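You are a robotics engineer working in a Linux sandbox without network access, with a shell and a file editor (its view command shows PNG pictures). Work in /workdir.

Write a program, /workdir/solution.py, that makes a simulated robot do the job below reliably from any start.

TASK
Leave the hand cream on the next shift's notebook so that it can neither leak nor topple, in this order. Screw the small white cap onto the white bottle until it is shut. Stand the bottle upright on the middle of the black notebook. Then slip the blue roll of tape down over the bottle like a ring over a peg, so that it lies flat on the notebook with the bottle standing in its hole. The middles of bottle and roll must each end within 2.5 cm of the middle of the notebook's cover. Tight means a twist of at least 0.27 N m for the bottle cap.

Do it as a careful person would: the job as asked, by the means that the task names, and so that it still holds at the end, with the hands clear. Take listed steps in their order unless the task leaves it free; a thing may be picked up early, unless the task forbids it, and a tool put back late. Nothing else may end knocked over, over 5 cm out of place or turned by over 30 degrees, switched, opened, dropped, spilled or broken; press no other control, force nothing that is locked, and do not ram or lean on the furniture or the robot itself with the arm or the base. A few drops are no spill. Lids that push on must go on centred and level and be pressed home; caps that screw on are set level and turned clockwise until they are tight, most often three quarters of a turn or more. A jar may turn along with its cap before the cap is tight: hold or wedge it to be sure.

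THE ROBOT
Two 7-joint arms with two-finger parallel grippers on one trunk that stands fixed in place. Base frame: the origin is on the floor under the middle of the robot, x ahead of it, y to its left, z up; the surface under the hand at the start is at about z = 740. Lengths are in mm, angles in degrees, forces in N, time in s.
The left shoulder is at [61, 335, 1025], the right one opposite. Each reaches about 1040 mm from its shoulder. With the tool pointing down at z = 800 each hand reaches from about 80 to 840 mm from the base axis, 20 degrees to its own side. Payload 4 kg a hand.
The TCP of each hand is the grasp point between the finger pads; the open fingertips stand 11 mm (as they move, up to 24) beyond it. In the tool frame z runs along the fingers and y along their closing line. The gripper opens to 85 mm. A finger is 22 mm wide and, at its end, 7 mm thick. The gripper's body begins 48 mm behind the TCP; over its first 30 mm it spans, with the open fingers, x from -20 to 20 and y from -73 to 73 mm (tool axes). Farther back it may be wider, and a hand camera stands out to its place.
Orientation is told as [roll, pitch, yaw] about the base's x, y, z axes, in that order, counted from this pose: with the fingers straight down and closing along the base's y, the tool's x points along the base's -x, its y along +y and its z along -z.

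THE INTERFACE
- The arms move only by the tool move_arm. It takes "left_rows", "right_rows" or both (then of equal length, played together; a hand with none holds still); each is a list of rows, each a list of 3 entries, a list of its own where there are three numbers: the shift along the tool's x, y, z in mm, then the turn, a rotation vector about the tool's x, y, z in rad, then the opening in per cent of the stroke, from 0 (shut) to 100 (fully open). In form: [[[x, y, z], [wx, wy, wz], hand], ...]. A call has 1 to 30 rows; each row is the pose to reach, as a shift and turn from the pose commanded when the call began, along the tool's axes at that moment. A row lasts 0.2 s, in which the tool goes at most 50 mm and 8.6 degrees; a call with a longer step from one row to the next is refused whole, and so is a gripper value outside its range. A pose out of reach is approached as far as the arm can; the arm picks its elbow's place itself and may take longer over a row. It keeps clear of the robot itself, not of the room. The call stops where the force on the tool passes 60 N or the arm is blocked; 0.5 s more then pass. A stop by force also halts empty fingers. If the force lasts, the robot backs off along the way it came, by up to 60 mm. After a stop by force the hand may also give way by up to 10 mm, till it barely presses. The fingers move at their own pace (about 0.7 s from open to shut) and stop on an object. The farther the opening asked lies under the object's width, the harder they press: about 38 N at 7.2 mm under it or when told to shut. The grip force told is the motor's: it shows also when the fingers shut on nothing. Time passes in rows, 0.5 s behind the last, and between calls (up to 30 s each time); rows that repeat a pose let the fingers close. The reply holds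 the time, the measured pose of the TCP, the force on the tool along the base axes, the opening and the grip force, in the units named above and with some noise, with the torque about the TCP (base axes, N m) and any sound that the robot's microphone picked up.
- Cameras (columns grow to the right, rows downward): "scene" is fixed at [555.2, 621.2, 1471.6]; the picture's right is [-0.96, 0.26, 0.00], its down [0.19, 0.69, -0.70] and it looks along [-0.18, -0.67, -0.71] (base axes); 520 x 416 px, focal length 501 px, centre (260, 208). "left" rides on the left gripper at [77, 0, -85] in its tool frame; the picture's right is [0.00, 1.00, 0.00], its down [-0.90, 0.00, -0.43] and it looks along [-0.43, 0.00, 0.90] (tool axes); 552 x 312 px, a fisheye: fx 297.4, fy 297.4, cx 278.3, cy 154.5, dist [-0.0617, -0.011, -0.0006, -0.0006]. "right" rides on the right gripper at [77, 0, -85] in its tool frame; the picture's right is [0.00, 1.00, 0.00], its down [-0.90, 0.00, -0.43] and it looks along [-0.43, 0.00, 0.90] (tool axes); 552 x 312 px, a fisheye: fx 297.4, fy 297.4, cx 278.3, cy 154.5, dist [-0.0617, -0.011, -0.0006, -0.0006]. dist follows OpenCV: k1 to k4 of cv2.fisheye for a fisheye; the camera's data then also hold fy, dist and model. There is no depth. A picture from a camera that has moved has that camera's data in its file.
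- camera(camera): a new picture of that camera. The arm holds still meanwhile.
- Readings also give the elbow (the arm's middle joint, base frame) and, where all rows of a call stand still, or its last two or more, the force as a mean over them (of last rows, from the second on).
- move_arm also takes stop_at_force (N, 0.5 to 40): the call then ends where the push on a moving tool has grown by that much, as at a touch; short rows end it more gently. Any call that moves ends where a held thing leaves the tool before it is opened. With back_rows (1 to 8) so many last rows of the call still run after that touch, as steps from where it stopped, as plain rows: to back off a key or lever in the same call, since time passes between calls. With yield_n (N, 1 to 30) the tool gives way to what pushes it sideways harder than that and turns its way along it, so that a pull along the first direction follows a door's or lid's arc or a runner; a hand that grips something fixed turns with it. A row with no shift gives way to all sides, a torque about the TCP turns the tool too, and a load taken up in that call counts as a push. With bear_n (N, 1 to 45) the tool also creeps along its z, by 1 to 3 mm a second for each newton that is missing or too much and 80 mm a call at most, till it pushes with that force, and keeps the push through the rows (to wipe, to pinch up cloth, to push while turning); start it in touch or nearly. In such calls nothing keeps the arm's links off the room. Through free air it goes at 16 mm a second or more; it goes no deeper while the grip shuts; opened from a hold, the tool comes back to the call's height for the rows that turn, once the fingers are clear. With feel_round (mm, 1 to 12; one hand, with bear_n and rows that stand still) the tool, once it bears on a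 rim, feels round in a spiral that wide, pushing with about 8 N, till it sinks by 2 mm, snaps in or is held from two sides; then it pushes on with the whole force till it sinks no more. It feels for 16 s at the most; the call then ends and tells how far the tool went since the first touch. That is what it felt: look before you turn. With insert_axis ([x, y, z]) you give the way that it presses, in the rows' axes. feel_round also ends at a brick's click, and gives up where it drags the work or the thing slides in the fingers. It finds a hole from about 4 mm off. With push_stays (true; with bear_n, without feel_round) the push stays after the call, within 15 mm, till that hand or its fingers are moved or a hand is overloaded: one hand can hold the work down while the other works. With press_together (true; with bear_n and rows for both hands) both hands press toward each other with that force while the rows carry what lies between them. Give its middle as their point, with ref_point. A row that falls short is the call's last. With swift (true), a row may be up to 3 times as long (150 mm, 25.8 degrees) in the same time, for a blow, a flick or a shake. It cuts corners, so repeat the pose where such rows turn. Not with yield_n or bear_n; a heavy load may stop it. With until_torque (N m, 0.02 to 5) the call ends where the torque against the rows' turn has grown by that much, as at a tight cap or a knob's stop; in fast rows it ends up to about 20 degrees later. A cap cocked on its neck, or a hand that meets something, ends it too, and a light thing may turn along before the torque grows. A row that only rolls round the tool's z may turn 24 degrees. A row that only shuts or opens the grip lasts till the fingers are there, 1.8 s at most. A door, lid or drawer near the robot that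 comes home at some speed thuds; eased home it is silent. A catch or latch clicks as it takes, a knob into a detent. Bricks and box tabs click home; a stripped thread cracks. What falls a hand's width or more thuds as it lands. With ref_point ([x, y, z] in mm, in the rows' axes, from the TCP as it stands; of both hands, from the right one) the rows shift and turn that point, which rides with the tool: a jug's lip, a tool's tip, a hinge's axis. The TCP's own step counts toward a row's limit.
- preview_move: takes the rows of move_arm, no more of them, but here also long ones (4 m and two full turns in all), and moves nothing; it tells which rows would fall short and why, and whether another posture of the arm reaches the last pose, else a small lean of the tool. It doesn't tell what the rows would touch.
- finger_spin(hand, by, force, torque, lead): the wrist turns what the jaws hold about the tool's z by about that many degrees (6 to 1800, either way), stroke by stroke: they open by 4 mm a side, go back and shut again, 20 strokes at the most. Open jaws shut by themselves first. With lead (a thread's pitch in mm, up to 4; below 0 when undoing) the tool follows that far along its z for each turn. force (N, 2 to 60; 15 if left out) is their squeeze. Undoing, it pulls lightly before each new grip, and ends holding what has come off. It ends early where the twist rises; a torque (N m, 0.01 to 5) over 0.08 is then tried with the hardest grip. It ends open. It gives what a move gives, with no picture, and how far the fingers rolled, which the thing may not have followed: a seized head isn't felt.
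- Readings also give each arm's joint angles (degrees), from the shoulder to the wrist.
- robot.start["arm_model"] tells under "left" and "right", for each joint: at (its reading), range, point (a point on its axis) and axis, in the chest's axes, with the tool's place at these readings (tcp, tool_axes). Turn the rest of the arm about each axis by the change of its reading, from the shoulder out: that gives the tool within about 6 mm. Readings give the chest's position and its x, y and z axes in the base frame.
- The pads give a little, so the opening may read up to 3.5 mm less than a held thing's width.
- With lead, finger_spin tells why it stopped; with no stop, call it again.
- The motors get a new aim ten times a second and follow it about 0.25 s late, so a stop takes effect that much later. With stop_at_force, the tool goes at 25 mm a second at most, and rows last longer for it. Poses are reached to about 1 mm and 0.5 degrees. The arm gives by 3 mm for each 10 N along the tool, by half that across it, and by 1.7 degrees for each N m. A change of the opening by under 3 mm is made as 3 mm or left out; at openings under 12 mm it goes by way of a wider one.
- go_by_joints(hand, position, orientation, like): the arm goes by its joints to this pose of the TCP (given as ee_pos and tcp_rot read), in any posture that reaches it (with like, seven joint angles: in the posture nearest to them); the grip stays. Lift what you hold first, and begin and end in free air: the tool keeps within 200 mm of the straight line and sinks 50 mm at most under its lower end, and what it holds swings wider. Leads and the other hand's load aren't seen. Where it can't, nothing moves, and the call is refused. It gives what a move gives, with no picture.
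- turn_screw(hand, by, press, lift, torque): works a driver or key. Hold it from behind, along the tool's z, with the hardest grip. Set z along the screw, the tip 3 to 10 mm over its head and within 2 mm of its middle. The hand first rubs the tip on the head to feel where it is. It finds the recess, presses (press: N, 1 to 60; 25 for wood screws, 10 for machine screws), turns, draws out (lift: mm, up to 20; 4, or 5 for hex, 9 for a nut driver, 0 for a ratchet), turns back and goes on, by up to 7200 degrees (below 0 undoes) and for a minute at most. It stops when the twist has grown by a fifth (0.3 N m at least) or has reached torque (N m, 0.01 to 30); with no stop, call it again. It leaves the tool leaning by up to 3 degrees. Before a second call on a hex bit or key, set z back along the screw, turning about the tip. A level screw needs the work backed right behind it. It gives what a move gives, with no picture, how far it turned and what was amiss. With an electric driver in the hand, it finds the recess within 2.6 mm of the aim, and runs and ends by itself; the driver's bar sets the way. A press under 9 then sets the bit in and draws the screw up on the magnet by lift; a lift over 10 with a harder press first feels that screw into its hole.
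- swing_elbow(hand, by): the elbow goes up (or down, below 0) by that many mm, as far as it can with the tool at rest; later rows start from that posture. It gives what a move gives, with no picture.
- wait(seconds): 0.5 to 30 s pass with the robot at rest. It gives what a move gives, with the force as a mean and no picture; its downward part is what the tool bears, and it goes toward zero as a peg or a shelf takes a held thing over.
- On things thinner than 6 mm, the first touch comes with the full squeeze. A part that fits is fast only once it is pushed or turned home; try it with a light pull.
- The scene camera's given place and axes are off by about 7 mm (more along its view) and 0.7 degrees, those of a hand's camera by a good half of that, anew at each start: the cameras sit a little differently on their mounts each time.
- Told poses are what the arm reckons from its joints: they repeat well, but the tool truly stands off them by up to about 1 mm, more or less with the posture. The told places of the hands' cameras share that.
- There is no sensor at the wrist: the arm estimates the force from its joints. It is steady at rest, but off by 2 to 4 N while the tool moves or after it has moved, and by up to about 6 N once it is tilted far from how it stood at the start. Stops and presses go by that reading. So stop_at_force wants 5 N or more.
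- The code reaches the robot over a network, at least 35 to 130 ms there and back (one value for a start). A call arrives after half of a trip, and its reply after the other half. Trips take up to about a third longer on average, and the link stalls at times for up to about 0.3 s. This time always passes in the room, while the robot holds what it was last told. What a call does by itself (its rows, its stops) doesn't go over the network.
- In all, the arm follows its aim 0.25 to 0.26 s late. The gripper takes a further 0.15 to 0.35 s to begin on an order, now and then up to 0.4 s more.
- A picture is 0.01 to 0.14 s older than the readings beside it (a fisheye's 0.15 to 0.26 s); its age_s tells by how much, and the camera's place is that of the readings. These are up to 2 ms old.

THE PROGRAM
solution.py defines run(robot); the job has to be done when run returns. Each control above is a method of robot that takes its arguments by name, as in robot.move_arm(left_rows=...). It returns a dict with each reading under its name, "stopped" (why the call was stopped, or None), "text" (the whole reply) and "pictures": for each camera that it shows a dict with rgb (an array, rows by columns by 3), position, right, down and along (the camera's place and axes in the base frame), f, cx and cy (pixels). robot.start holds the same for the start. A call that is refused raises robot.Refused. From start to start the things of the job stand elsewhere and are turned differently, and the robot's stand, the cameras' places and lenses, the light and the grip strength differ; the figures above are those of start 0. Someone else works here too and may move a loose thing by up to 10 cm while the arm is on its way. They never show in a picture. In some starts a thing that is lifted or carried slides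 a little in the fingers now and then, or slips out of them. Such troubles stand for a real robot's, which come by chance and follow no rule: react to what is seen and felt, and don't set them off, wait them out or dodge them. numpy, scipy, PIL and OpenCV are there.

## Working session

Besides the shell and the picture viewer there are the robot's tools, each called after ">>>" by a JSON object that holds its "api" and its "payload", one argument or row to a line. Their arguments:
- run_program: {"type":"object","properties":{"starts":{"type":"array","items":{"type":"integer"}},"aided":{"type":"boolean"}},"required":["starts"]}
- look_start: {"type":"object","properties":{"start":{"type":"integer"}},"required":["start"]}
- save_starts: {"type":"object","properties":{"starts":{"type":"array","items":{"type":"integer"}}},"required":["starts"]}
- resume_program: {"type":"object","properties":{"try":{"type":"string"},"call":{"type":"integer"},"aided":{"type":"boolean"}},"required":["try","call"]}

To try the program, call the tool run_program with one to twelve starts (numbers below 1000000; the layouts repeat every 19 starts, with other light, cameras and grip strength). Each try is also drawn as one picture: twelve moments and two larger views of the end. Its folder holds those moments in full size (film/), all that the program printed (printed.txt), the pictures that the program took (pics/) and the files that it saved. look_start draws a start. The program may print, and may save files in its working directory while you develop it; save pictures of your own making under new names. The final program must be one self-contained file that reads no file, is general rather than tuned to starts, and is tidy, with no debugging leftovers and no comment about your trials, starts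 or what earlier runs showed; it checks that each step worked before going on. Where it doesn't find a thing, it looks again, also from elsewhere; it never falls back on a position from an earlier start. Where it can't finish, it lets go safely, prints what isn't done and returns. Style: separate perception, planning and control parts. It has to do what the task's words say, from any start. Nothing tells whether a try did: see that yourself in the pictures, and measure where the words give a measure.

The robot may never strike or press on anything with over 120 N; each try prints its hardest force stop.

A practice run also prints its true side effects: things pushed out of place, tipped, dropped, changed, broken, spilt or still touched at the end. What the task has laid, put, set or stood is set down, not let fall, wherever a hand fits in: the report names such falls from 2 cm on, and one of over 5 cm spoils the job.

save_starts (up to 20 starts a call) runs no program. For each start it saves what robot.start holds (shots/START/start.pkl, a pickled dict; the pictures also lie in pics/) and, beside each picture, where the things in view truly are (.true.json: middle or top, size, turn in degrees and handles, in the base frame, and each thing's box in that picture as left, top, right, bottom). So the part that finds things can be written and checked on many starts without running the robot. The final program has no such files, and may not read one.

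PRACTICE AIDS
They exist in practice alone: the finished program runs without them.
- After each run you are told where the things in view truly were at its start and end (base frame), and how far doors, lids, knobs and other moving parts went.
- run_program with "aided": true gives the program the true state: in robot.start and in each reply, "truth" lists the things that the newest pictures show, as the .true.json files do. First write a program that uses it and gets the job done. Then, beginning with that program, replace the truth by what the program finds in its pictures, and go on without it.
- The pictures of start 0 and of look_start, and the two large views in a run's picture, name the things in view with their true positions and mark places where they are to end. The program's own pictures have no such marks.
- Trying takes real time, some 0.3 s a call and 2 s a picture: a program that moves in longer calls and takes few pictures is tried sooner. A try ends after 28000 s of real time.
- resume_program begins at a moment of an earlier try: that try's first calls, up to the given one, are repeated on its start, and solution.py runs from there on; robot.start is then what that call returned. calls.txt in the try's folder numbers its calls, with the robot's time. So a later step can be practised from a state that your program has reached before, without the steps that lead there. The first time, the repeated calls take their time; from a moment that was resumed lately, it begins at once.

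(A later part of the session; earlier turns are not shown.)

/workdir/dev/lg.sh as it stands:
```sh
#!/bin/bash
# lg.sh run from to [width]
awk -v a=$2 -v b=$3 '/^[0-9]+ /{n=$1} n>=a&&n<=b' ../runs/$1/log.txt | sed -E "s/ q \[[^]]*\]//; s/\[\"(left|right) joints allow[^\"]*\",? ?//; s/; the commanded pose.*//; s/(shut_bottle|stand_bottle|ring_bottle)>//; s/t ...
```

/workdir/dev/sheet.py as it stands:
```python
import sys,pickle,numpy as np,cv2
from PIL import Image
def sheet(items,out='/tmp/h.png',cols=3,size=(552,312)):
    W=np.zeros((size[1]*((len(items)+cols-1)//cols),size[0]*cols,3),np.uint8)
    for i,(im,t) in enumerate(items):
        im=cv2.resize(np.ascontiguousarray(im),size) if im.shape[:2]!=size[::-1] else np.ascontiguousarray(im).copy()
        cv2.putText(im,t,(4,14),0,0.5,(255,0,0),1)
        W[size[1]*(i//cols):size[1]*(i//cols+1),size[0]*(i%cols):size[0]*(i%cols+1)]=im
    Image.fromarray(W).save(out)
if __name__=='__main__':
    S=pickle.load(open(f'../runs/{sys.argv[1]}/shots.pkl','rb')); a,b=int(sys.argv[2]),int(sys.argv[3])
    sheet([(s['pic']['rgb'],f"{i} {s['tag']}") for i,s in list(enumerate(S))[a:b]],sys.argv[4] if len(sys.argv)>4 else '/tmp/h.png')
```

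>>> {"api": "run_program", "payload": {
  "starts": [41,42,44,46,47,48,49,50,51,53,54,56],
  "aided": true
}}

```text
start 41: the program ran to its end; ended at 262 s after 168 calls; force stops 0; side effects: none; picture: runs/012_start41/film.png
truly, at the start (base frame, mm): hand cream bottle middle [462.0, 147.0, 781.0], turned -89.0 degrees; notebook middle [576.0, -96.0, 746.0], turned -122.0 degrees; masking tape middle [452.0, -526.0, 752.0], turned 156.0 degrees; bottle cap middle [510.0, 220.0, 747.0], turned 90.0 degrees
truly, at the end (base frame, mm): hand cream bottle middle [575.0, -94.0, 794.0], turned -100.0 degrees; notebook middle [576.0, -96.0, 746.0], turned -122.0 degrees; masking tape middle [583.0, -98.0, 765.0], turned -160.0 degrees; bottle cap middle [575.0, -94.0, 832.0], turned -146.0 degrees
Done: the cap is tight, the bottle stands 2 mm and the roll lies 7 mm from the notebook's middle.
SUM calls 168 pics 45 time 262.2 wall 774.0 mount [-1.   1.9  1.6 -0.1 -0.1 -0.1] [-1.1 -2.4  5.4  0.   0.   0. ]

start 42: the program ran to its end; ended at 301 s after 193 calls; force stops 0; side effects: none; picture: runs/012_start42/film.png
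truly, at the start (base frame, mm): hand cream bottle middle [501.0, 98.0, 781.0], turned 55.0 degrees; notebook middle [682.0, 80.0, 746.0], turned 9.0 degrees; masking tape middle [522.0, -245.0, 752.0], turned 25.0 degrees; bottle cap middle [510.0, 270.0, 747.0], turned 90.0 degrees
truly, at the end (base frame, mm): hand cream bottle middle [683.0, 82.0, 794.0], turned 10.0 degrees; notebook middle [682.0, 80.0, 746.0], turned 8.0 degrees; masking tape middle [674.0, 73.0, 765.0], turned 22.0 degrees; bottle cap middle [683.0, 82.0, 833.0], turned -177.0 degrees
Trying again: the left hand was stopped in row 9 (left hand): the held thing left the tool; the commanded pose
Done: the cap is tight, the bottle stands 2 mm and the roll lies 12 mm from the notebook's middle.
SUM calls 193 pics 49 time 301.1 wall 766.0 mount [-4.2  0.4  2.6 -0.  -0.1 -0.1] [ 4.2  4.1 -7.8  0.   0.   0. ]

start 44: the program ran to its end; ended at 331 s after 212 calls; force stops 0; side effects: none; picture: runs/012_start44/film.png
truly, at the start (base frame, mm): hand cream bottle middle [475.0, -14.0, 781.0], turned -89.0 degrees; notebook middle [693.0, -170.0, 746.0], turned 99.0 degrees; masking tape middle [632.0, -363.0, 752.0], turned 58.0 degrees; bottle cap middle [560.0, 220.0, 747.0], turned 90.0 degrees
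truly, at the end (base frame, mm): hand cream bottle middle [694.0, -169.0, 794.0], turned -130.0 degrees; notebook middle [693.0, -170.0, 746.0], turned 99.0 degrees; masking tape middle [684.0, -173.0, 765.0], turned 56.0 degrees; bottle cap middle [694.0, -169.0, 833.0], turned -169.0 degrees
Trying again: the left hand was stopped in row 9 (left hand): the held thing left the tool; the commanded pose
Done: the cap is tight, the bottle stands 1 mm and the roll lies 10 mm from the notebook's middle.
SUM calls 212 pics 55 time 330.4 wall 826.0 mount [-0.7  0.5  3.3 -0.  -0.1 -0.2] [-4.2  1.8 -0.2  0.   0.   0. ]

start 46: the program ran to its end; ended at 268 s after 174 calls; force stops 0; side effects: none; picture: runs/012_start46/film.png
truly, at the start (base frame, mm): hand cream bottle middle [474.0, -51.0, 781.0], turned -3.0 degrees; notebook middle [677.0, 98.0, 746.0], turned 146.0 degrees; masking tape middle [245.0, -209.0, 752.0], turned -164.0 degrees; bottle cap middle [510.0, 270.0, 747.0], turned 90.0 degrees
truly, at the end (base frame, mm): hand cream bottle middle [677.0, 99.0, 794.0], turned -46.0 degrees; notebook middle [677.0, 98.0, 746.0], turned 146.0 degrees; masking tape middle [672.0, 90.0, 765.0], turned 75.0 degrees; bottle cap middle [677.0, 99.0, 833.0], turned -174.0 degrees
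Done: the cap is tight, the bottle stands 0 mm and the roll lies 10 mm from the notebook's middle.
SUM calls 174 pics 43 time 267.4 wall 770.0 mount [ 2.8  0.3  6.7 -0.   0.1  0.2] [-0.5  2.  -4.8  0.   0.   0. ]

start 47: the program ran to its end; ended at 613 s after 350 calls; force stops 0; side effects: none; picture: runs/012_start47/film.png
truly, at the start (base frame, mm): hand cream bottle middle [459.0, 190.0, 781.0], turned 99.0 degrees; notebook middle [483.0, -123.0, 746.0], turned 132.0 degrees; masking tape middle [643.0, -383.0, 752.0], turned -43.0 degrees; bottle cap middle [510.0, 270.0, 747.0], turned 90.0 degrees
truly, at the end (base frame, mm): hand cream bottle middle [481.0, -122.0, 794.0], turned 104.0 degrees; notebook middle [483.0, -123.0, 746.0], turned 132.0 degrees; masking tape middle [489.0, -125.0, 765.0], turned -13.0 degrees; bottle cap middle [481.0, -122.0, 833.0], turned -55.0 degrees
Trying again: the left hand was stopped in row 10 (left hand): the held thing left the tool; the commanded pos
Trying again: the left hand was stopped in row 5 (left hand): the held thing left the tool; the commanded pose
Trying again: the left hand was stopped in row 3 (left hand): the held thing left the tool; the commanded pose
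Trying again: the roll has moved.
Trying again: the roll has moved.
Done: the cap is tight, the bottle stands 2 mm and the roll lies 7 mm from the notebook's middle.
SUM calls 350 pics 76 time 612.8 wall 766.0 mount [-0.6 -2.5  5.2  0.1  0.   0.3] [-0.5  4.1 -4.   0.   0.   0. ]

start 48: the program ran to its end; ended at 305 s after 235 calls; force stops 0; side effects: none; picture: runs/012_start48/film.png
truly, at the start (base frame, mm): hand cream bottle middle [288.0, 132.0, 781.0], turned -25.0 degrees; notebook middle [628.0, -217.0, 746.0], turned 27.0 degrees; masking tape middle [333.0, -299.0, 752.0], turned -131.0 degrees; bottle cap middle [510.0, 220.0, 747.0], turned 90.0 degrees
truly, at the end (base frame, mm): hand cream bottle middle [630.0, -214.0, 794.0], turned -65.0 degrees; notebook middle [628.0, -217.0, 746.0], turned 27.0 degrees; masking tape middle [637.0, -221.0, 765.0], turned -145.0 degrees; bottle cap middle [630.0, -214.0, 833.0], turned -143.0 degrees
Trying again: the bottle has slid in the fingers.
Done: the cap is tight, the bottle stands 2 mm and the roll lies 12 mm from the notebook's middle.
SUM calls 235 pics 74 time 304.8 wall 774.0 mount [ 1.5  1.9  2.9 -0.   0.   0.1] [-2.4 -0.9 -3.8  0.   0.   0. ]

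start 49: the program ran to its end; ended at 316 s after 214 calls; force stops 0; side effects: none; picture: runs/012_start49/film.png
truly, at the start (base frame, mm): hand cream bottle middle [583.0, 300.0, 781.0], turned 71.0 degrees; notebook middle [329.0, -18.0, 746.0], turned 38.0 degrees; masking tape middle [515.0, -425.0, 752.0], turned -101.0 degrees; bottle cap middle [510.0, 220.0, 747.0], turned 90.0 degrees
truly, at the end (base frame, mm): hand cream bottle middle [329.0, -15.0, 794.0], turned 133.0 degrees; notebook middle [329.0, -18.0, 746.0], turned 38.0 degrees; masking tape middle [338.0, -17.0, 765.0], turned -58.0 degrees; bottle cap middle [329.0, -15.0, 832.0], turned -144.0 degrees
Trying again: the roll has slid in the fingers.
Done: the cap is tight, the bottle stands 3 mm and the roll lies 7 mm from the notebook's middle.
SUM calls 214 pics 63 time 315.5 wall 778.0 mount [-2.7 -3.1 -6.6  0.1 -0.   0.2] [-0.1 -2.1  0.   0.   0.   0. ]

start 50: the program ran to its end; ended at 261 s after 186 calls; force stops 0; side effects: none; picture: runs/012_start50/film.png
truly, at the start (base frame, mm): hand cream bottle middle [467.0, 354.0, 781.0], turned 118.0 degrees; notebook middle [566.0, 2.0, 746.0], turned 102.0 degrees; masking tape middle [674.0, -350.0, 752.0], turned 164.0 degrees; bottle cap middle [510.0, 270.0, 747.0], turned 90.0 degrees
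truly, at the end (base frame, mm): hand cream bottle middle [566.0, 2.0, 794.0], turned 168.0 degrees; notebook middle [566.0, 2.0, 746.0], turned 102.0 degrees; masking tape middle [577.0, -2.0, 765.0], turned -167.0 degrees; bottle cap middle [566.0, 2.0, 833.0], turned -68.0 degrees
Done: the cap is tight, the bottle stands 1 mm and the roll lies 11 mm from the notebook's middle.
SUM calls 186 pics 51 time 260.9 wall 770.0 mount [ 2.3  0.1 -2.   0.   0.1  0.1] [ 5.7 -3.8 -3.6  0.   0.   0. ]

start 51: the program ran to its end; ended at 238 s after 159 calls; force stops 0; side effects: none; picture: runs/012_start51/film.png
truly, at the start (base frame, mm): hand cream bottle middle [635.0, 149.0, 781.0], turned 79.0 degrees; notebook middle [646.0, -21.0, 746.0], turned -78.0 degrees; masking tape middle [459.0, -341.0, 752.0], turned -87.0 degrees; bottle cap middle [510.0, 320.0, 747.0], turned 90.0 degrees
truly, at the end (base frame, mm): hand cream bottle middle [647.0, -24.0, 794.0], turned 70.0 degrees; notebook middle [646.0, -21.0, 746.0], turned -78.0 degrees; masking tape middle [655.0, -28.0, 765.0], turned -85.0 degrees; bottle cap middle [647.0, -24.0, 833.0], turned -167.0 degrees
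Done: the cap is tight, the bottle stands 6 mm and the roll lies 5 mm from the notebook's middle.
SUM calls 159 pics 40 time 238.0 wall 766.0 mount [-3.9  3.4 -2.3 -0.1 -0.1  0.1] [0.7 5.  4.8 0.  0.  0. ]

start 53: the program ran to its end; ended at 270 s after 191 calls; force stops 0; side effects: none; picture: runs/012_start53/film.png
truly, at the start (base frame, mm): hand cream bottle middle [369.0, 365.0, 781.0], turned -120.0 degrees; notebook middle [461.0, -15.0, 746.0], turned -117.0 degrees; masking tape middle [525.0, -410.0, 752.0], turned 48.0 degrees; bottle cap middle [560.0, 320.0, 747.0], turned 90.0 degrees
truly, at the end (base frame, mm): hand cream bottle middle [460.0, -15.0, 794.0], turned -100.0 degrees; notebook middle [461.0, -15.0, 746.0], turned -117.0 degrees; masking tape middle [452.0, -22.0, 765.0], turned 91.0 degrees; bottle cap middle [460.0, -15.0, 833.0], turned -118.0 degrees
Trying again: the roll has moved.
Done: the cap is tight, the bottle stands 1 mm and the roll lies 11 mm from the notebook's middle.
SUM calls 191 pics 54 time 269.4 wall 818.0 mount [-1.   2.1 -1.9 -0.1 -0.1 -0.3] [ 5.8  2.6 -3.9  0.   0.   0. ]

start 54: the program ran to its end; ended at 362 s after 237 calls; force stops 0; side effects: none; picture: runs/012_start54/film.png
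truly, at the start (base frame, mm): hand cream bottle middle [547.0, 223.0, 781.0], turned 4.0 degrees; notebook middle [550.0, -72.0, 746.0], turned -19.0 degrees; masking tape middle [428.0, -436.0, 752.0], turned 41.0 degrees; bottle cap middle [510.0, 320.0, 747.0], turned 90.0 degrees
truly, at the end (base frame, mm): hand cream bottle middle [553.0, -73.0, 794.0], turned 7.0 degrees; notebook middle [550.0, -72.0, 746.0], turned -19.0 degrees; masking tape middle [561.0, -77.0, 765.0], turned 69.0 degrees; bottle cap middle [553.0, -73.0, 832.0], turned -151.0 degrees
Trying again: the bottle has slid in the fingers.
Trying again: the bottle has slid in the fingers.
Trying again: the right hand was stopped in row 12 (right hand): the held thing left the tool; the commanded p
Done: the cap is tight, the bottle stands 1 mm and the roll lies 11 mm from the notebook's middle.
SUM calls 237 pics 60 time 361.6 wall 766.0 mount [ 2.1  6.2  3.5 -0.1  0.  -0. ] [-1.2 -1.2  6.1  0.   0.   0. ]

start 56: the program ran to its end; ended at 125 s after 73 calls; force stops 0; side effects: cream tipped; picture: runs/012_start56/film.png
truly, at the start (base frame, mm): hand cream bottle middle [210.0, 80.0, 781.0], turned 63.0 degrees; notebook middle [428.0, 49.0, 746.0], turned 71.0 degrees; masking tape middle [573.0, -358.0, 752.0], turned 51.0 degrees; bottle cap middle [510.0, 220.0, 747.0], turned 90.0 degrees
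truly, at the end (base frame, mm): hand cream bottle middle [214.0, 35.0, 759.0], turned -165.0 degrees; notebook middle [428.0, 49.0, 746.0], turned 71.0 degrees; masking tape middle [573.0, -358.0, 752.0], turned 51.0 degrees; bottle cap middle [510.0, 220.0, 747.0], turned 90.0 degrees
Trying again: the bottle has slid in the fingers.
Stopping: the bottle could not be found.
Not done: the cap is not screwed tight; the bottle does not stand on the middle of the notebook; the roll does not lie round the bottle.
SUM calls 73 pics 24 time 125.2 wall 770.0 mount [ 2.9 -1.   4.2  0.   0.1  0.1] [-2.7 -0.9 -5.4  0.   0.   0. ]
```

```bash
cd /workdir/dev && ./lg.sh 012_start56 30 62 190; python sheet.py 012_start56 9 18
```

```text
30 PIC 8 left hold_bottle>view
31 hold_bottle mo r 69.8 [270,8.1,826.1] [-0.3,68,-50.5] F [-1.8,-1,1.3] gap 85.3  
32 PIC 9 left hold_bottle>view
33 hold_bottle mo r 71.8 [240.5,43.9,807.2] [-0.4,68,-50.5] F [-1.3,-1.7,0.4] gap 85.3  
34 PIC 10 left hold_bottle>view
35 hold_bottle mo r 74.2 [213.3,75.9,790.9] [-0.3,68,-50.5] F [-1.8,-1.4,-0.4] gap 85.3  
36 hold_bottle>grip mo r 75.7 [213.4,75.8,790.9] [-0.3,68,-50.5] F [-1.8,-1.6,-0.3] gap 37.2  
37 PIC 11 right hold_bottle>view
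track mouth [ 0.2  4.  -4.6] 0.75
38 PIC 12 right lift>load_seen>view
track mouth [0.  0.1 0. ] 0.83
      T bottle [210,80,813] tilt 0 yaw 63.0
39 lift mo r 78.4 [213.4,75.7,822.4] [-0.4,68,-50.5] F [-1.7,-2.3,-2.2] gap 37.2  
      T bottle [222,89,812] tilt 0 yaw 60.0
42 carry mo r 82.7 [225.4,84.2,821.7] [-0.2,68,-54] F [-3.4,-2.7,-0.9] gap 37.2  
43 PIC 13 right carry>check_hold>load_seen>view
track mouth [-0.2  0.2  0. ] 0.83
      T bottle [234,98,812] tilt 0 yaw 56.0
44 carry mo r 83.8 [236.8,93.3,821.5] [-0.1,68,-57.9] F [-3.7,-1.2,-0.6] gap 37.2  
45 PIC 14 right carry>check_hold>load_seen>view
track mouth [-0.1 -0.   0. ] 0.81
      T bottle [247,108,813] tilt 0 yaw 52.0
46 carry mo r 84.9 [248.8,102.9,822.1] [-0.3,67.9,-62] F [-3.9,-2.4,-0.3] gap 37.2  
47 PIC 15 right carry>check_hold>load_seen>view
track mouth [-0.1  0.1  0. ] 0.8
      T bottle [276,66,768] tilt 75 yaw 27.0
48 carry mo r 86.0 [261.3,111.4,821.7] [-0.1,67.9,-65.5] F [-3.4,-1.4,-0.2] gap 36.9  
      T bottle [279,58,771] tilt 77 yaw 26.0
49 PIC 16 right carry>check_hold>load_seen>view
track mouth [ 5.  -7.1  0. ] 0.05
Trying again: the bottle has slid in the fingers.
      T bottle [253,45,759] tilt 90 yaw -165.0
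50 let_go>set_down mo r 86.6 [261.3,111.3,821.6] [-0.1,67.9,-65.4] F [-3.4,-1.5,-0.2] gap 0.0 stopped in row 1 (right hand): the held thing left the tool
    note bottle [258.4 117.9 740. ] err [ 5.4 72.9]
      T bottle [215,35,759] tilt 90 yaw -165.0
51 let_go>release mo r 87.7 [261.3,111.3,821.7] [-0.1,67.9,-65.4] F [-3.5,-1.5,-0.1] gap 24.7  
52 let_go>release mo r 88.7 [261.4,110.4,821.7] [-0.1,67.9,-65.5] F [-3.3,-1.1,0.3] gap 24.7  
53 let_go>release mo r 90.5 [261.2,110.5,900.2] [0,67.9,-65.3] F [-3.7,-1.9,-2.2] gap 24.7  
55 PIC 17 left search>look>view
57 PIC 18 left search>look>view
60 PIC 19 left search>look>view
```

View /tmp/h.png

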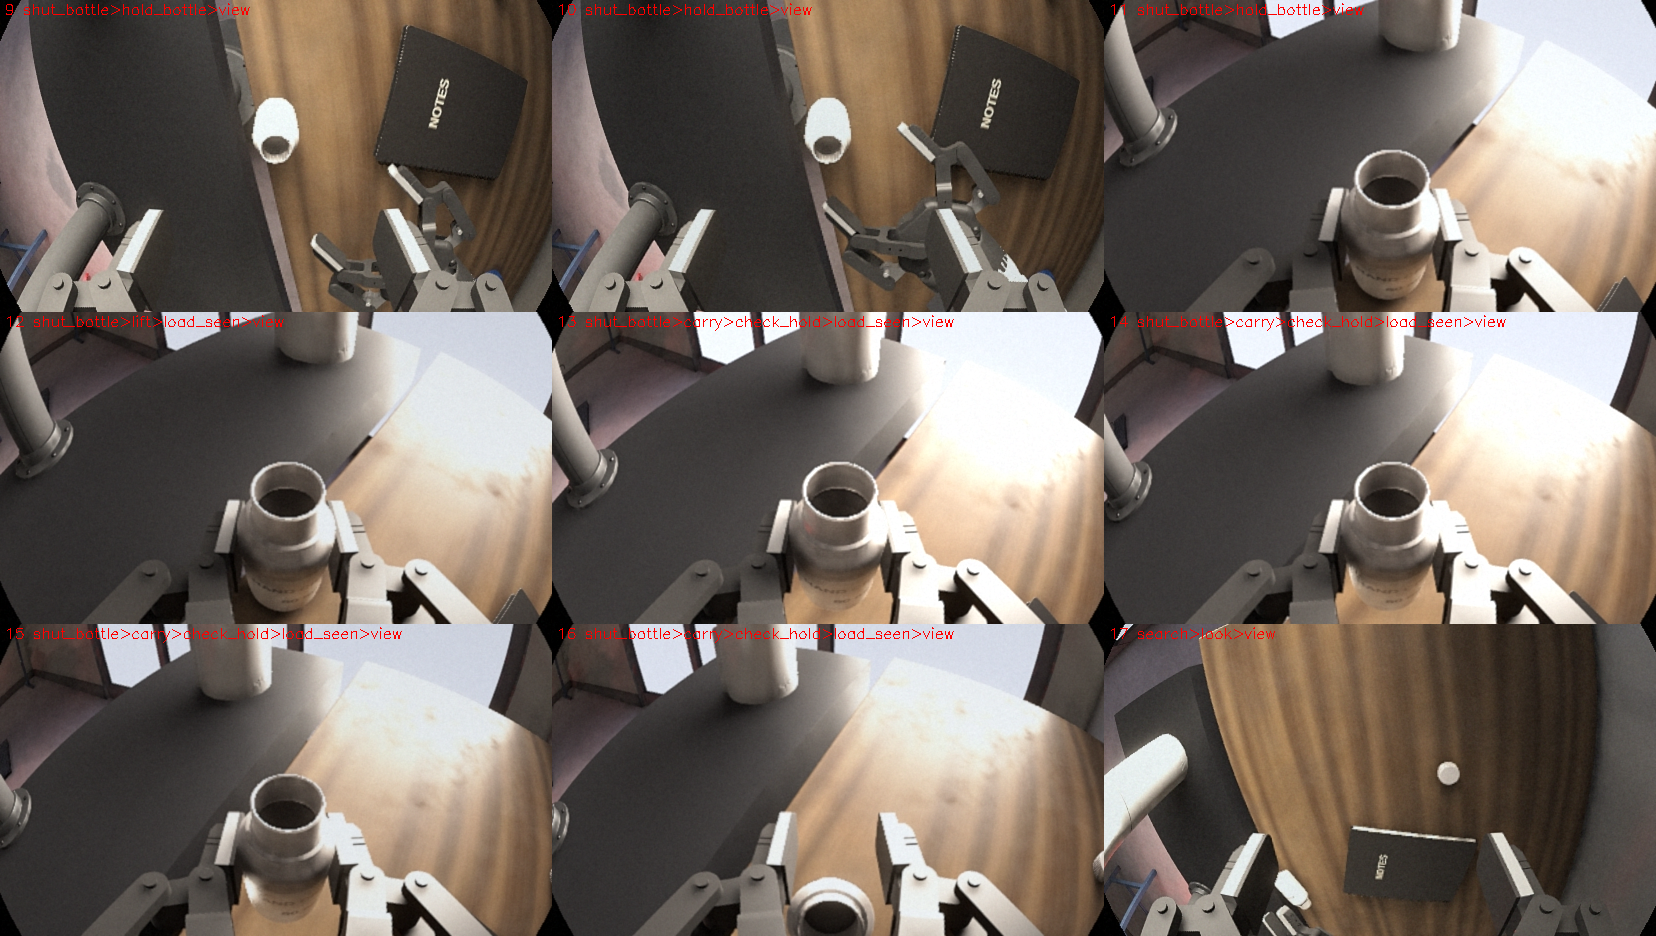

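```bash
cd /workdir/runs && for r in 012_start48 012_start54 012_start49; do echo == $r; grep -E -B9 -A7 "has slid" $r/log.txt | grep -E " T (bottle|roll)|Trying|track|set_down|lift mo" | sed -E "s/ q \[[^]]*\]//; s/; the commanded.*//" | cut -c1-150; done; for r in 012_start47 012_start53; do echo == $r; grep -E "note roll|T roll|roll has|PIC.*roll" $r/log.txt | cut -c1-110| head -24; done
```

```text
== 012_start48
      T bottle [299.0, 141.0, 800.0] tilt 0 yaw -30.0
track mouth [-0.4  0.1  0. ] 0.83
      T bottle [311.0, 148.0, 782.0] tilt 0 yaw -26.0
track mouth [ 3.6 -5.7  0. ] 0.06
Trying again: the bottle has slid in the fingers.
44 let_go>set_down mo r 82.7 [312.1, 143.0, 808.5] [0.3, 68.0, -69.8] F [2.3, -1.9, 0.4] gap 36.4 stopped in row 2 (right hand): the force on the tool
== 012_start54
track lid [0.1 0.5 0. ] 0.84
      T bottle [551.0, 70.0, 813.0] tilt 2 yaw 0.0
track lid [-1.1 -4.4  0. ] 0.81
Trying again: the bottle has slid in the fingers.
      T bottle [550.0, 85.0, 812.0] tilt 2 yaw 0.0
      T bottle [550.0, 85.0, 791.0] tilt 2 yaw 0.0
118 let_go>set_down mo r 191.2 [549.3, 81.8, 800.2] [0.1, 68.0, -105.0] F [4.4, -2.7, 0.2] gap 36.4  
      T bottle [551.0, 85.0, 782.0] tilt 2 yaw 0.0
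track lid [-0.5 -0.4  0. ] 0.9
140 stand_bottle>lift mo r 228.2 [550.2, 79.4, 822.0] [-0.1, 68.1, -99.9] F [3.9, -3.1, 0.9] gap 28.7  
      T bottle [552.0, 71.0, 782.0] tilt 0 yaw 12.0
Trying again: the bottle has slid in the fingers.
      T bottle [552.0, 86.0, 782.0] tilt 0 yaw 12.0
143 let_go>set_down mo r 231.7 [550.8, 79.5, 821.8] [0.0, 68.1, -99.9] F [3.1, -2.8, 1.6] gap 28.7 stopped in row 4 (right hand): the force on the too
== 012_start49
track roll [-2.8 -3.   0. ] 0.94
      T roll [522.0, -415.0, 860.0] tilt 28 yaw -109.0
186 ring_bottle>lift mo r 251.8 [549.1, -454.7, 889.4] [0.0, 44.8, -119.8] F [1.6, -0.3, -2.5] gap 18.4  
      T roll [332.0, -3.0, 860.0] tilt 28 yaw -49.0
track roll [-4.7 10.2  0. ] 0.38
Trying again: the roll has slid in the fingers.
      T roll [522.0, -415.0, 860.0] tilt 28 yaw -109.0
      T roll [519.0, -417.0, 777.0] tilt 24 yaw -107.0
190 let_go>set_down mo r 270.5 [549.0, -455.0, 800.4] [0.1, 45.0, -120.0] F [0.9, -0.9, -1.2] gap 17.7 stopped in row 22 (right hand): the force on th
      T roll [524.0, -419.0, 752.0] tilt 0 yaw -121.0
== 012_start47
    note roll [ 640.1 -377.   740. ] err [-2.9  6. ]
322 PIC 67 right ring_bottle>fetch_roll>measure>look>view
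    note roll [ 642.5 -381.4  740. ] err [-0.5  1.6]
      T roll [594.0, -339.0, 753.0] tilt 0 yaw -40.0
      T roll [579.0, -325.0, 753.0] tilt 0 yaw -42.0
324 PIC 68 right ring_bottle>fetch_roll>measure>look>view
    note roll [ 595.8 -338.   740. ] err [ 16.8 -13. ]
Trying again: the roll has moved.
328 PIC 69 right ring_bottle>fetch_roll>measure>look>view
    note roll [ 578.7 -323.7  740. ] err [-0.3  2.3]
Trying again: the roll has moved.
331 PIC 70 right ring_bottle>fetch_roll>measure>look>view
    note roll [ 578.3 -324.   740. ] err [-0.7  2. ]
333 PIC 71 right ring_bottle>fetch_roll>measure>look>view
    note roll [ 579.1 -324.   740. ] err [0.1 2. ]
      T roll [579.0, -326.0, 874.0] tilt 0 yaw -41.0
      T roll [489.0, -125.0, 874.0] tilt 3 yaw -12.0
      T roll [489.0, -125.0, 775.0] tilt 3 yaw -13.0
      T roll [489.0, -125.0, 768.0] tilt 3 yaw -13.0
    note roll [ 480.1 -120.3  753. ] err [-8.9  4.7]
      T roll [489.0, -125.0, 765.0] tilt 0 yaw -13.0
    note roll [ 487.5 -122.7  753. ] err [-1.5  2.3]
== 012_start53
    note roll [ 518.8 -405.9  740. ] err [-6.2  4.1]
167 PIC 46 right ring_bottle>fetch_roll>measure>look>view
    note roll [ 524.7 -409.7  740. ] err [-0.3  0.3]
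      T roll [465.0, -464.0, 752.0] tilt 0 yaw 48.0
169 PIC 47 right ring_bottle>fetch_roll>measure>look>view
    note roll [ 464.2 -463.3  740. ] err [-0.8  0.7]
Trying again: the roll has moved.
173 PIC 48 right ring_bottle>fetch_roll>measure>look>view
    note roll [ 464.8 -463.6  740. ] err [-0.2  0.4]
175 PIC 49 right ring_bottle>fetch_roll>measure>look>view
    note roll [ 465.3 -463.3  740. ] err [0.3 0.7]
      T roll [463.0, -465.0, 753.0] tilt 0 yaw 46.0
      T roll [463.0, -465.0, 874.0] tilt 0 yaw 46.0
      T roll [452.0, -22.0, 874.0] tilt 0 yaw 91.0
      T roll [452.0, -23.0, 775.0] tilt 0 yaw 91.0
      T roll [452.0, -22.0, 766.0] tilt 0 yaw 91.0
    note roll [459.1 -14.  753. ] err [7.1 8. ]
    note roll [451.6 -20.7 753. ] err [-0.4  1.3]
```

```bash
cd /workdir/runs && grep -E " T cap|Trying|note cap|hollow|>take_cap>grip|right_cap>release mo" 012_start47/log.txt | sed -E "s/ q \[[^]]*\]//; s/; the commanded.*//" | cut -c1-120 | head -75
```

```text
    note cap [509.7 270.2 740. ] err [-0.3  0.2]
    note cap [508.8 268.8 740. ] err [-1.2 -1.2]
    note cap [508.8 271.2 740. ] err [-1.2  1.2]
    note cap [508.9 270.2 740. ] err [-1.1  0.2]
48 shut_bottle>fetch_cap>take_cap>grip mo l 97.0 [509.2, 270.3, 766.2] [-0.2, -0.3, -120.1] F [0.7, 1.3, 1.1] gap 29.3  
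      T cap [532.0, 307.0, 747.0] tilt 180 yaw -152.0
Trying again: the left hand was stopped in row 10 (left hand): the held thing left the tool
hollow 0.58
    note cap [530.6 308.7 740. ] upside down 0 err [-1.4  1.7]
hollow 0.49
    note cap [530.9 308.1 740. ] upside down 0 err [-1.1  1.1]
84 shut_bottle>right_cap>take_cap>grip mo l 161.8 [533.6, 300.8, 768.5] [0.1, -31.8, 109.8] F [0.2, 1.5, 0.4] gap 29.3  
      T cap [531.0, 307.0, 777.0] tilt 180 yaw -152.0
      T cap [536.0, 295.0, 747.0] tilt 180 yaw -144.0
Trying again: the left hand was stopped in row 5 (left hand): the held thing left the tool
hollow 0.57
    note cap [535.  296.6 740. ] upside down 0 err [-1.   1.6]
hollow 0.49
    note cap [535.4 295.5 740. ] upside down 0 err [-0.6  0.5]
122 shut_bottle>right_cap>take_cap>grip mo l 235.4 [538.0, 288.1, 768.2] [0.0, -32.1, 110.0] F [-0.9, 0.0, 0.6] gap 29.3
      T cap [537.0, 294.0, 777.0] tilt 180 yaw -144.0
      T cap [536.0, 297.0, 787.0] tilt 92 yaw -159.0
      T cap [542.0, 279.0, 747.0] tilt 180 yaw -148.0
Trying again: the left hand was stopped in row 3 (left hand): the held thing left the tool
hollow 0.58
    note cap [540.6 280.4 740. ] upside down 0 err [-1.4  1.4]
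hollow 0.48
    note cap [540.7 279.2 740. ] upside down 0 err [-1.3  0.2]
hollow 0.59
163 shut_bottle>right_cap>take_cap>grip mo l 319.2 [543.0, 271.6, 768.7] [0.0, -32.1, 110.1] F [-0.9, 1.4, 0.4] gap 28.8
      T cap [542.0, 279.0, 777.0] tilt 180 yaw -147.0
      T cap [541.0, 280.0, 787.0] tilt 92 yaw -159.0
      T cap [541.0, 279.0, 768.0] tilt 92 yaw -159.0
      T cap [541.0, 280.0, 755.0] tilt 92 yaw -160.0
      T cap [539.0, 279.0, 755.0] tilt 90 yaw -160.0
168 shut_bottle>right_cap>release mo l 330.7 [533.8, 299.4, 762.9] [0.2, 56.1, 110.2] F [1.0, 1.0, 5.0] gap 54.0  
169 shut_bottle>right_cap>release mo l 334.2 [503.7, 381.4, 822.0] [0.2, 56.1, 110.1] F [1.5, 1.0, 2.8] gap 54.0  
170 shut_bottle>right_cap>release mo l 336.1 [503.5, 381.6, 899.8] [0.1, 56.1, 110.1] F [1.2, 0.5, 3.2] gap 54.0  
171 shut_bottle>right_cap>release mo l 337.5 [503.5, 381.5, 899.8] [0.1, 56.1, 110.1] F [1.2, 0.4, 3.3] gap 84.7  
    note cap [540.7 279.2 740. ] err [1.7 0.2]
    note cap [537.6 280.  740. ] on edge 109 err [-1.4  1. ]
185 shut_bottle>right_cap>take_cap>grip mo l 373.9 [539.0, 275.3, 772.5] [0.0, -10.0, 109.3] F [0.0, 1.8, 0.1] gap 29.5 
      T cap [538.0, 279.0, 785.0] tilt 90 yaw -160.0
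      T cap [538.0, 280.0, 783.0] tilt 24 yaw 167.0
      T cap [537.0, 280.0, 765.0] tilt 24 yaw 167.0
      T cap [538.0, 280.0, 752.0] tilt 24 yaw 167.0
      T cap [537.0, 280.0, 747.0] tilt 0 yaw 167.0
193 shut_bottle>right_cap>release mo l 388.4 [539.9, 293.1, 763.1] [-0.2, 56.1, 79.9] F [1.8, 0.4, 2.9] gap 54.5  
194 shut_bottle>right_cap>release mo l 392.1 [554.5, 379.1, 822.3] [-0.2, 56.1, 79.9] F [1.0, -1.8, 1.8] gap 54.5  
195 shut_bottle>right_cap>release mo l 393.9 [555.4, 379.1, 899.5] [-0.2, 56.1, 79.8] F [2.5, 0.0, 1.3] gap 54.5  
196 shut_bottle>right_cap>release mo l 395.4 [555.4, 379.2, 899.4] [-0.2, 56.1, 79.9] F [2.5, 0.1, 1.3] gap 85.2  
    note cap [537.6 280.  740. ] err [ 0.6 -0. ]
hollow 1.01
    note cap [535.6 280.8 740. ] err [-1.4  0.8]
hollow 1.03
    note cap [536.  280.8 740. ] err [-1.   0.8]
hollow 1.01
    note cap [535.6 279.9 740. ] err [-1.4 -0.1]
212 shut_bottle>fetch_cap>take_cap>grip mo l 427.3 [535.5, 280.0, 765.7] [0.1, -0.2, -120.2] F [-0.5, 0.5, 1.0] gap 29.3
      T cap [536.0, 281.0, 858.0] tilt 0 yaw 167.0
      T cap [453.0, 191.0, 858.0] tilt 0 yaw -148.0
      T cap [452.0, 192.0, 839.0] tilt 0 yaw -148.0
      T cap [453.0, 192.0, 830.0] tilt 0 yaw -148.0
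      T cap [453.0, 191.0, 823.0] tilt 0 yaw -148.0
      T cap [453.0, 191.0, 850.0] tilt 0 yaw -55.0
      T cap [454.0, 177.0, 851.0] tilt 0 yaw -55.0
      T cap [455.0, 163.0, 851.0] tilt 0 yaw -55.0
      T cap [457.0, 148.0, 850.0] tilt 0 yaw -55.0
      T cap [458.0, 133.0, 850.0] tilt 0 yaw -55.0
      T cap [460.0, 119.0, 850.0] tilt 0 yaw -55.0
      T cap [462.0, 105.0, 850.0] tilt 0 yaw -55.0
      T cap [463.0, 91.0, 850.0] tilt 0 yaw -55.0
      T cap [464.0, 76.0, 849.0] tilt 0 yaw -55.0
      T cap [465.0, 62.0, 850.0] tilt 0 yaw -55.0
      T cap [467.0, 47.0, 850.0] tilt 0 yaw -55.0
```

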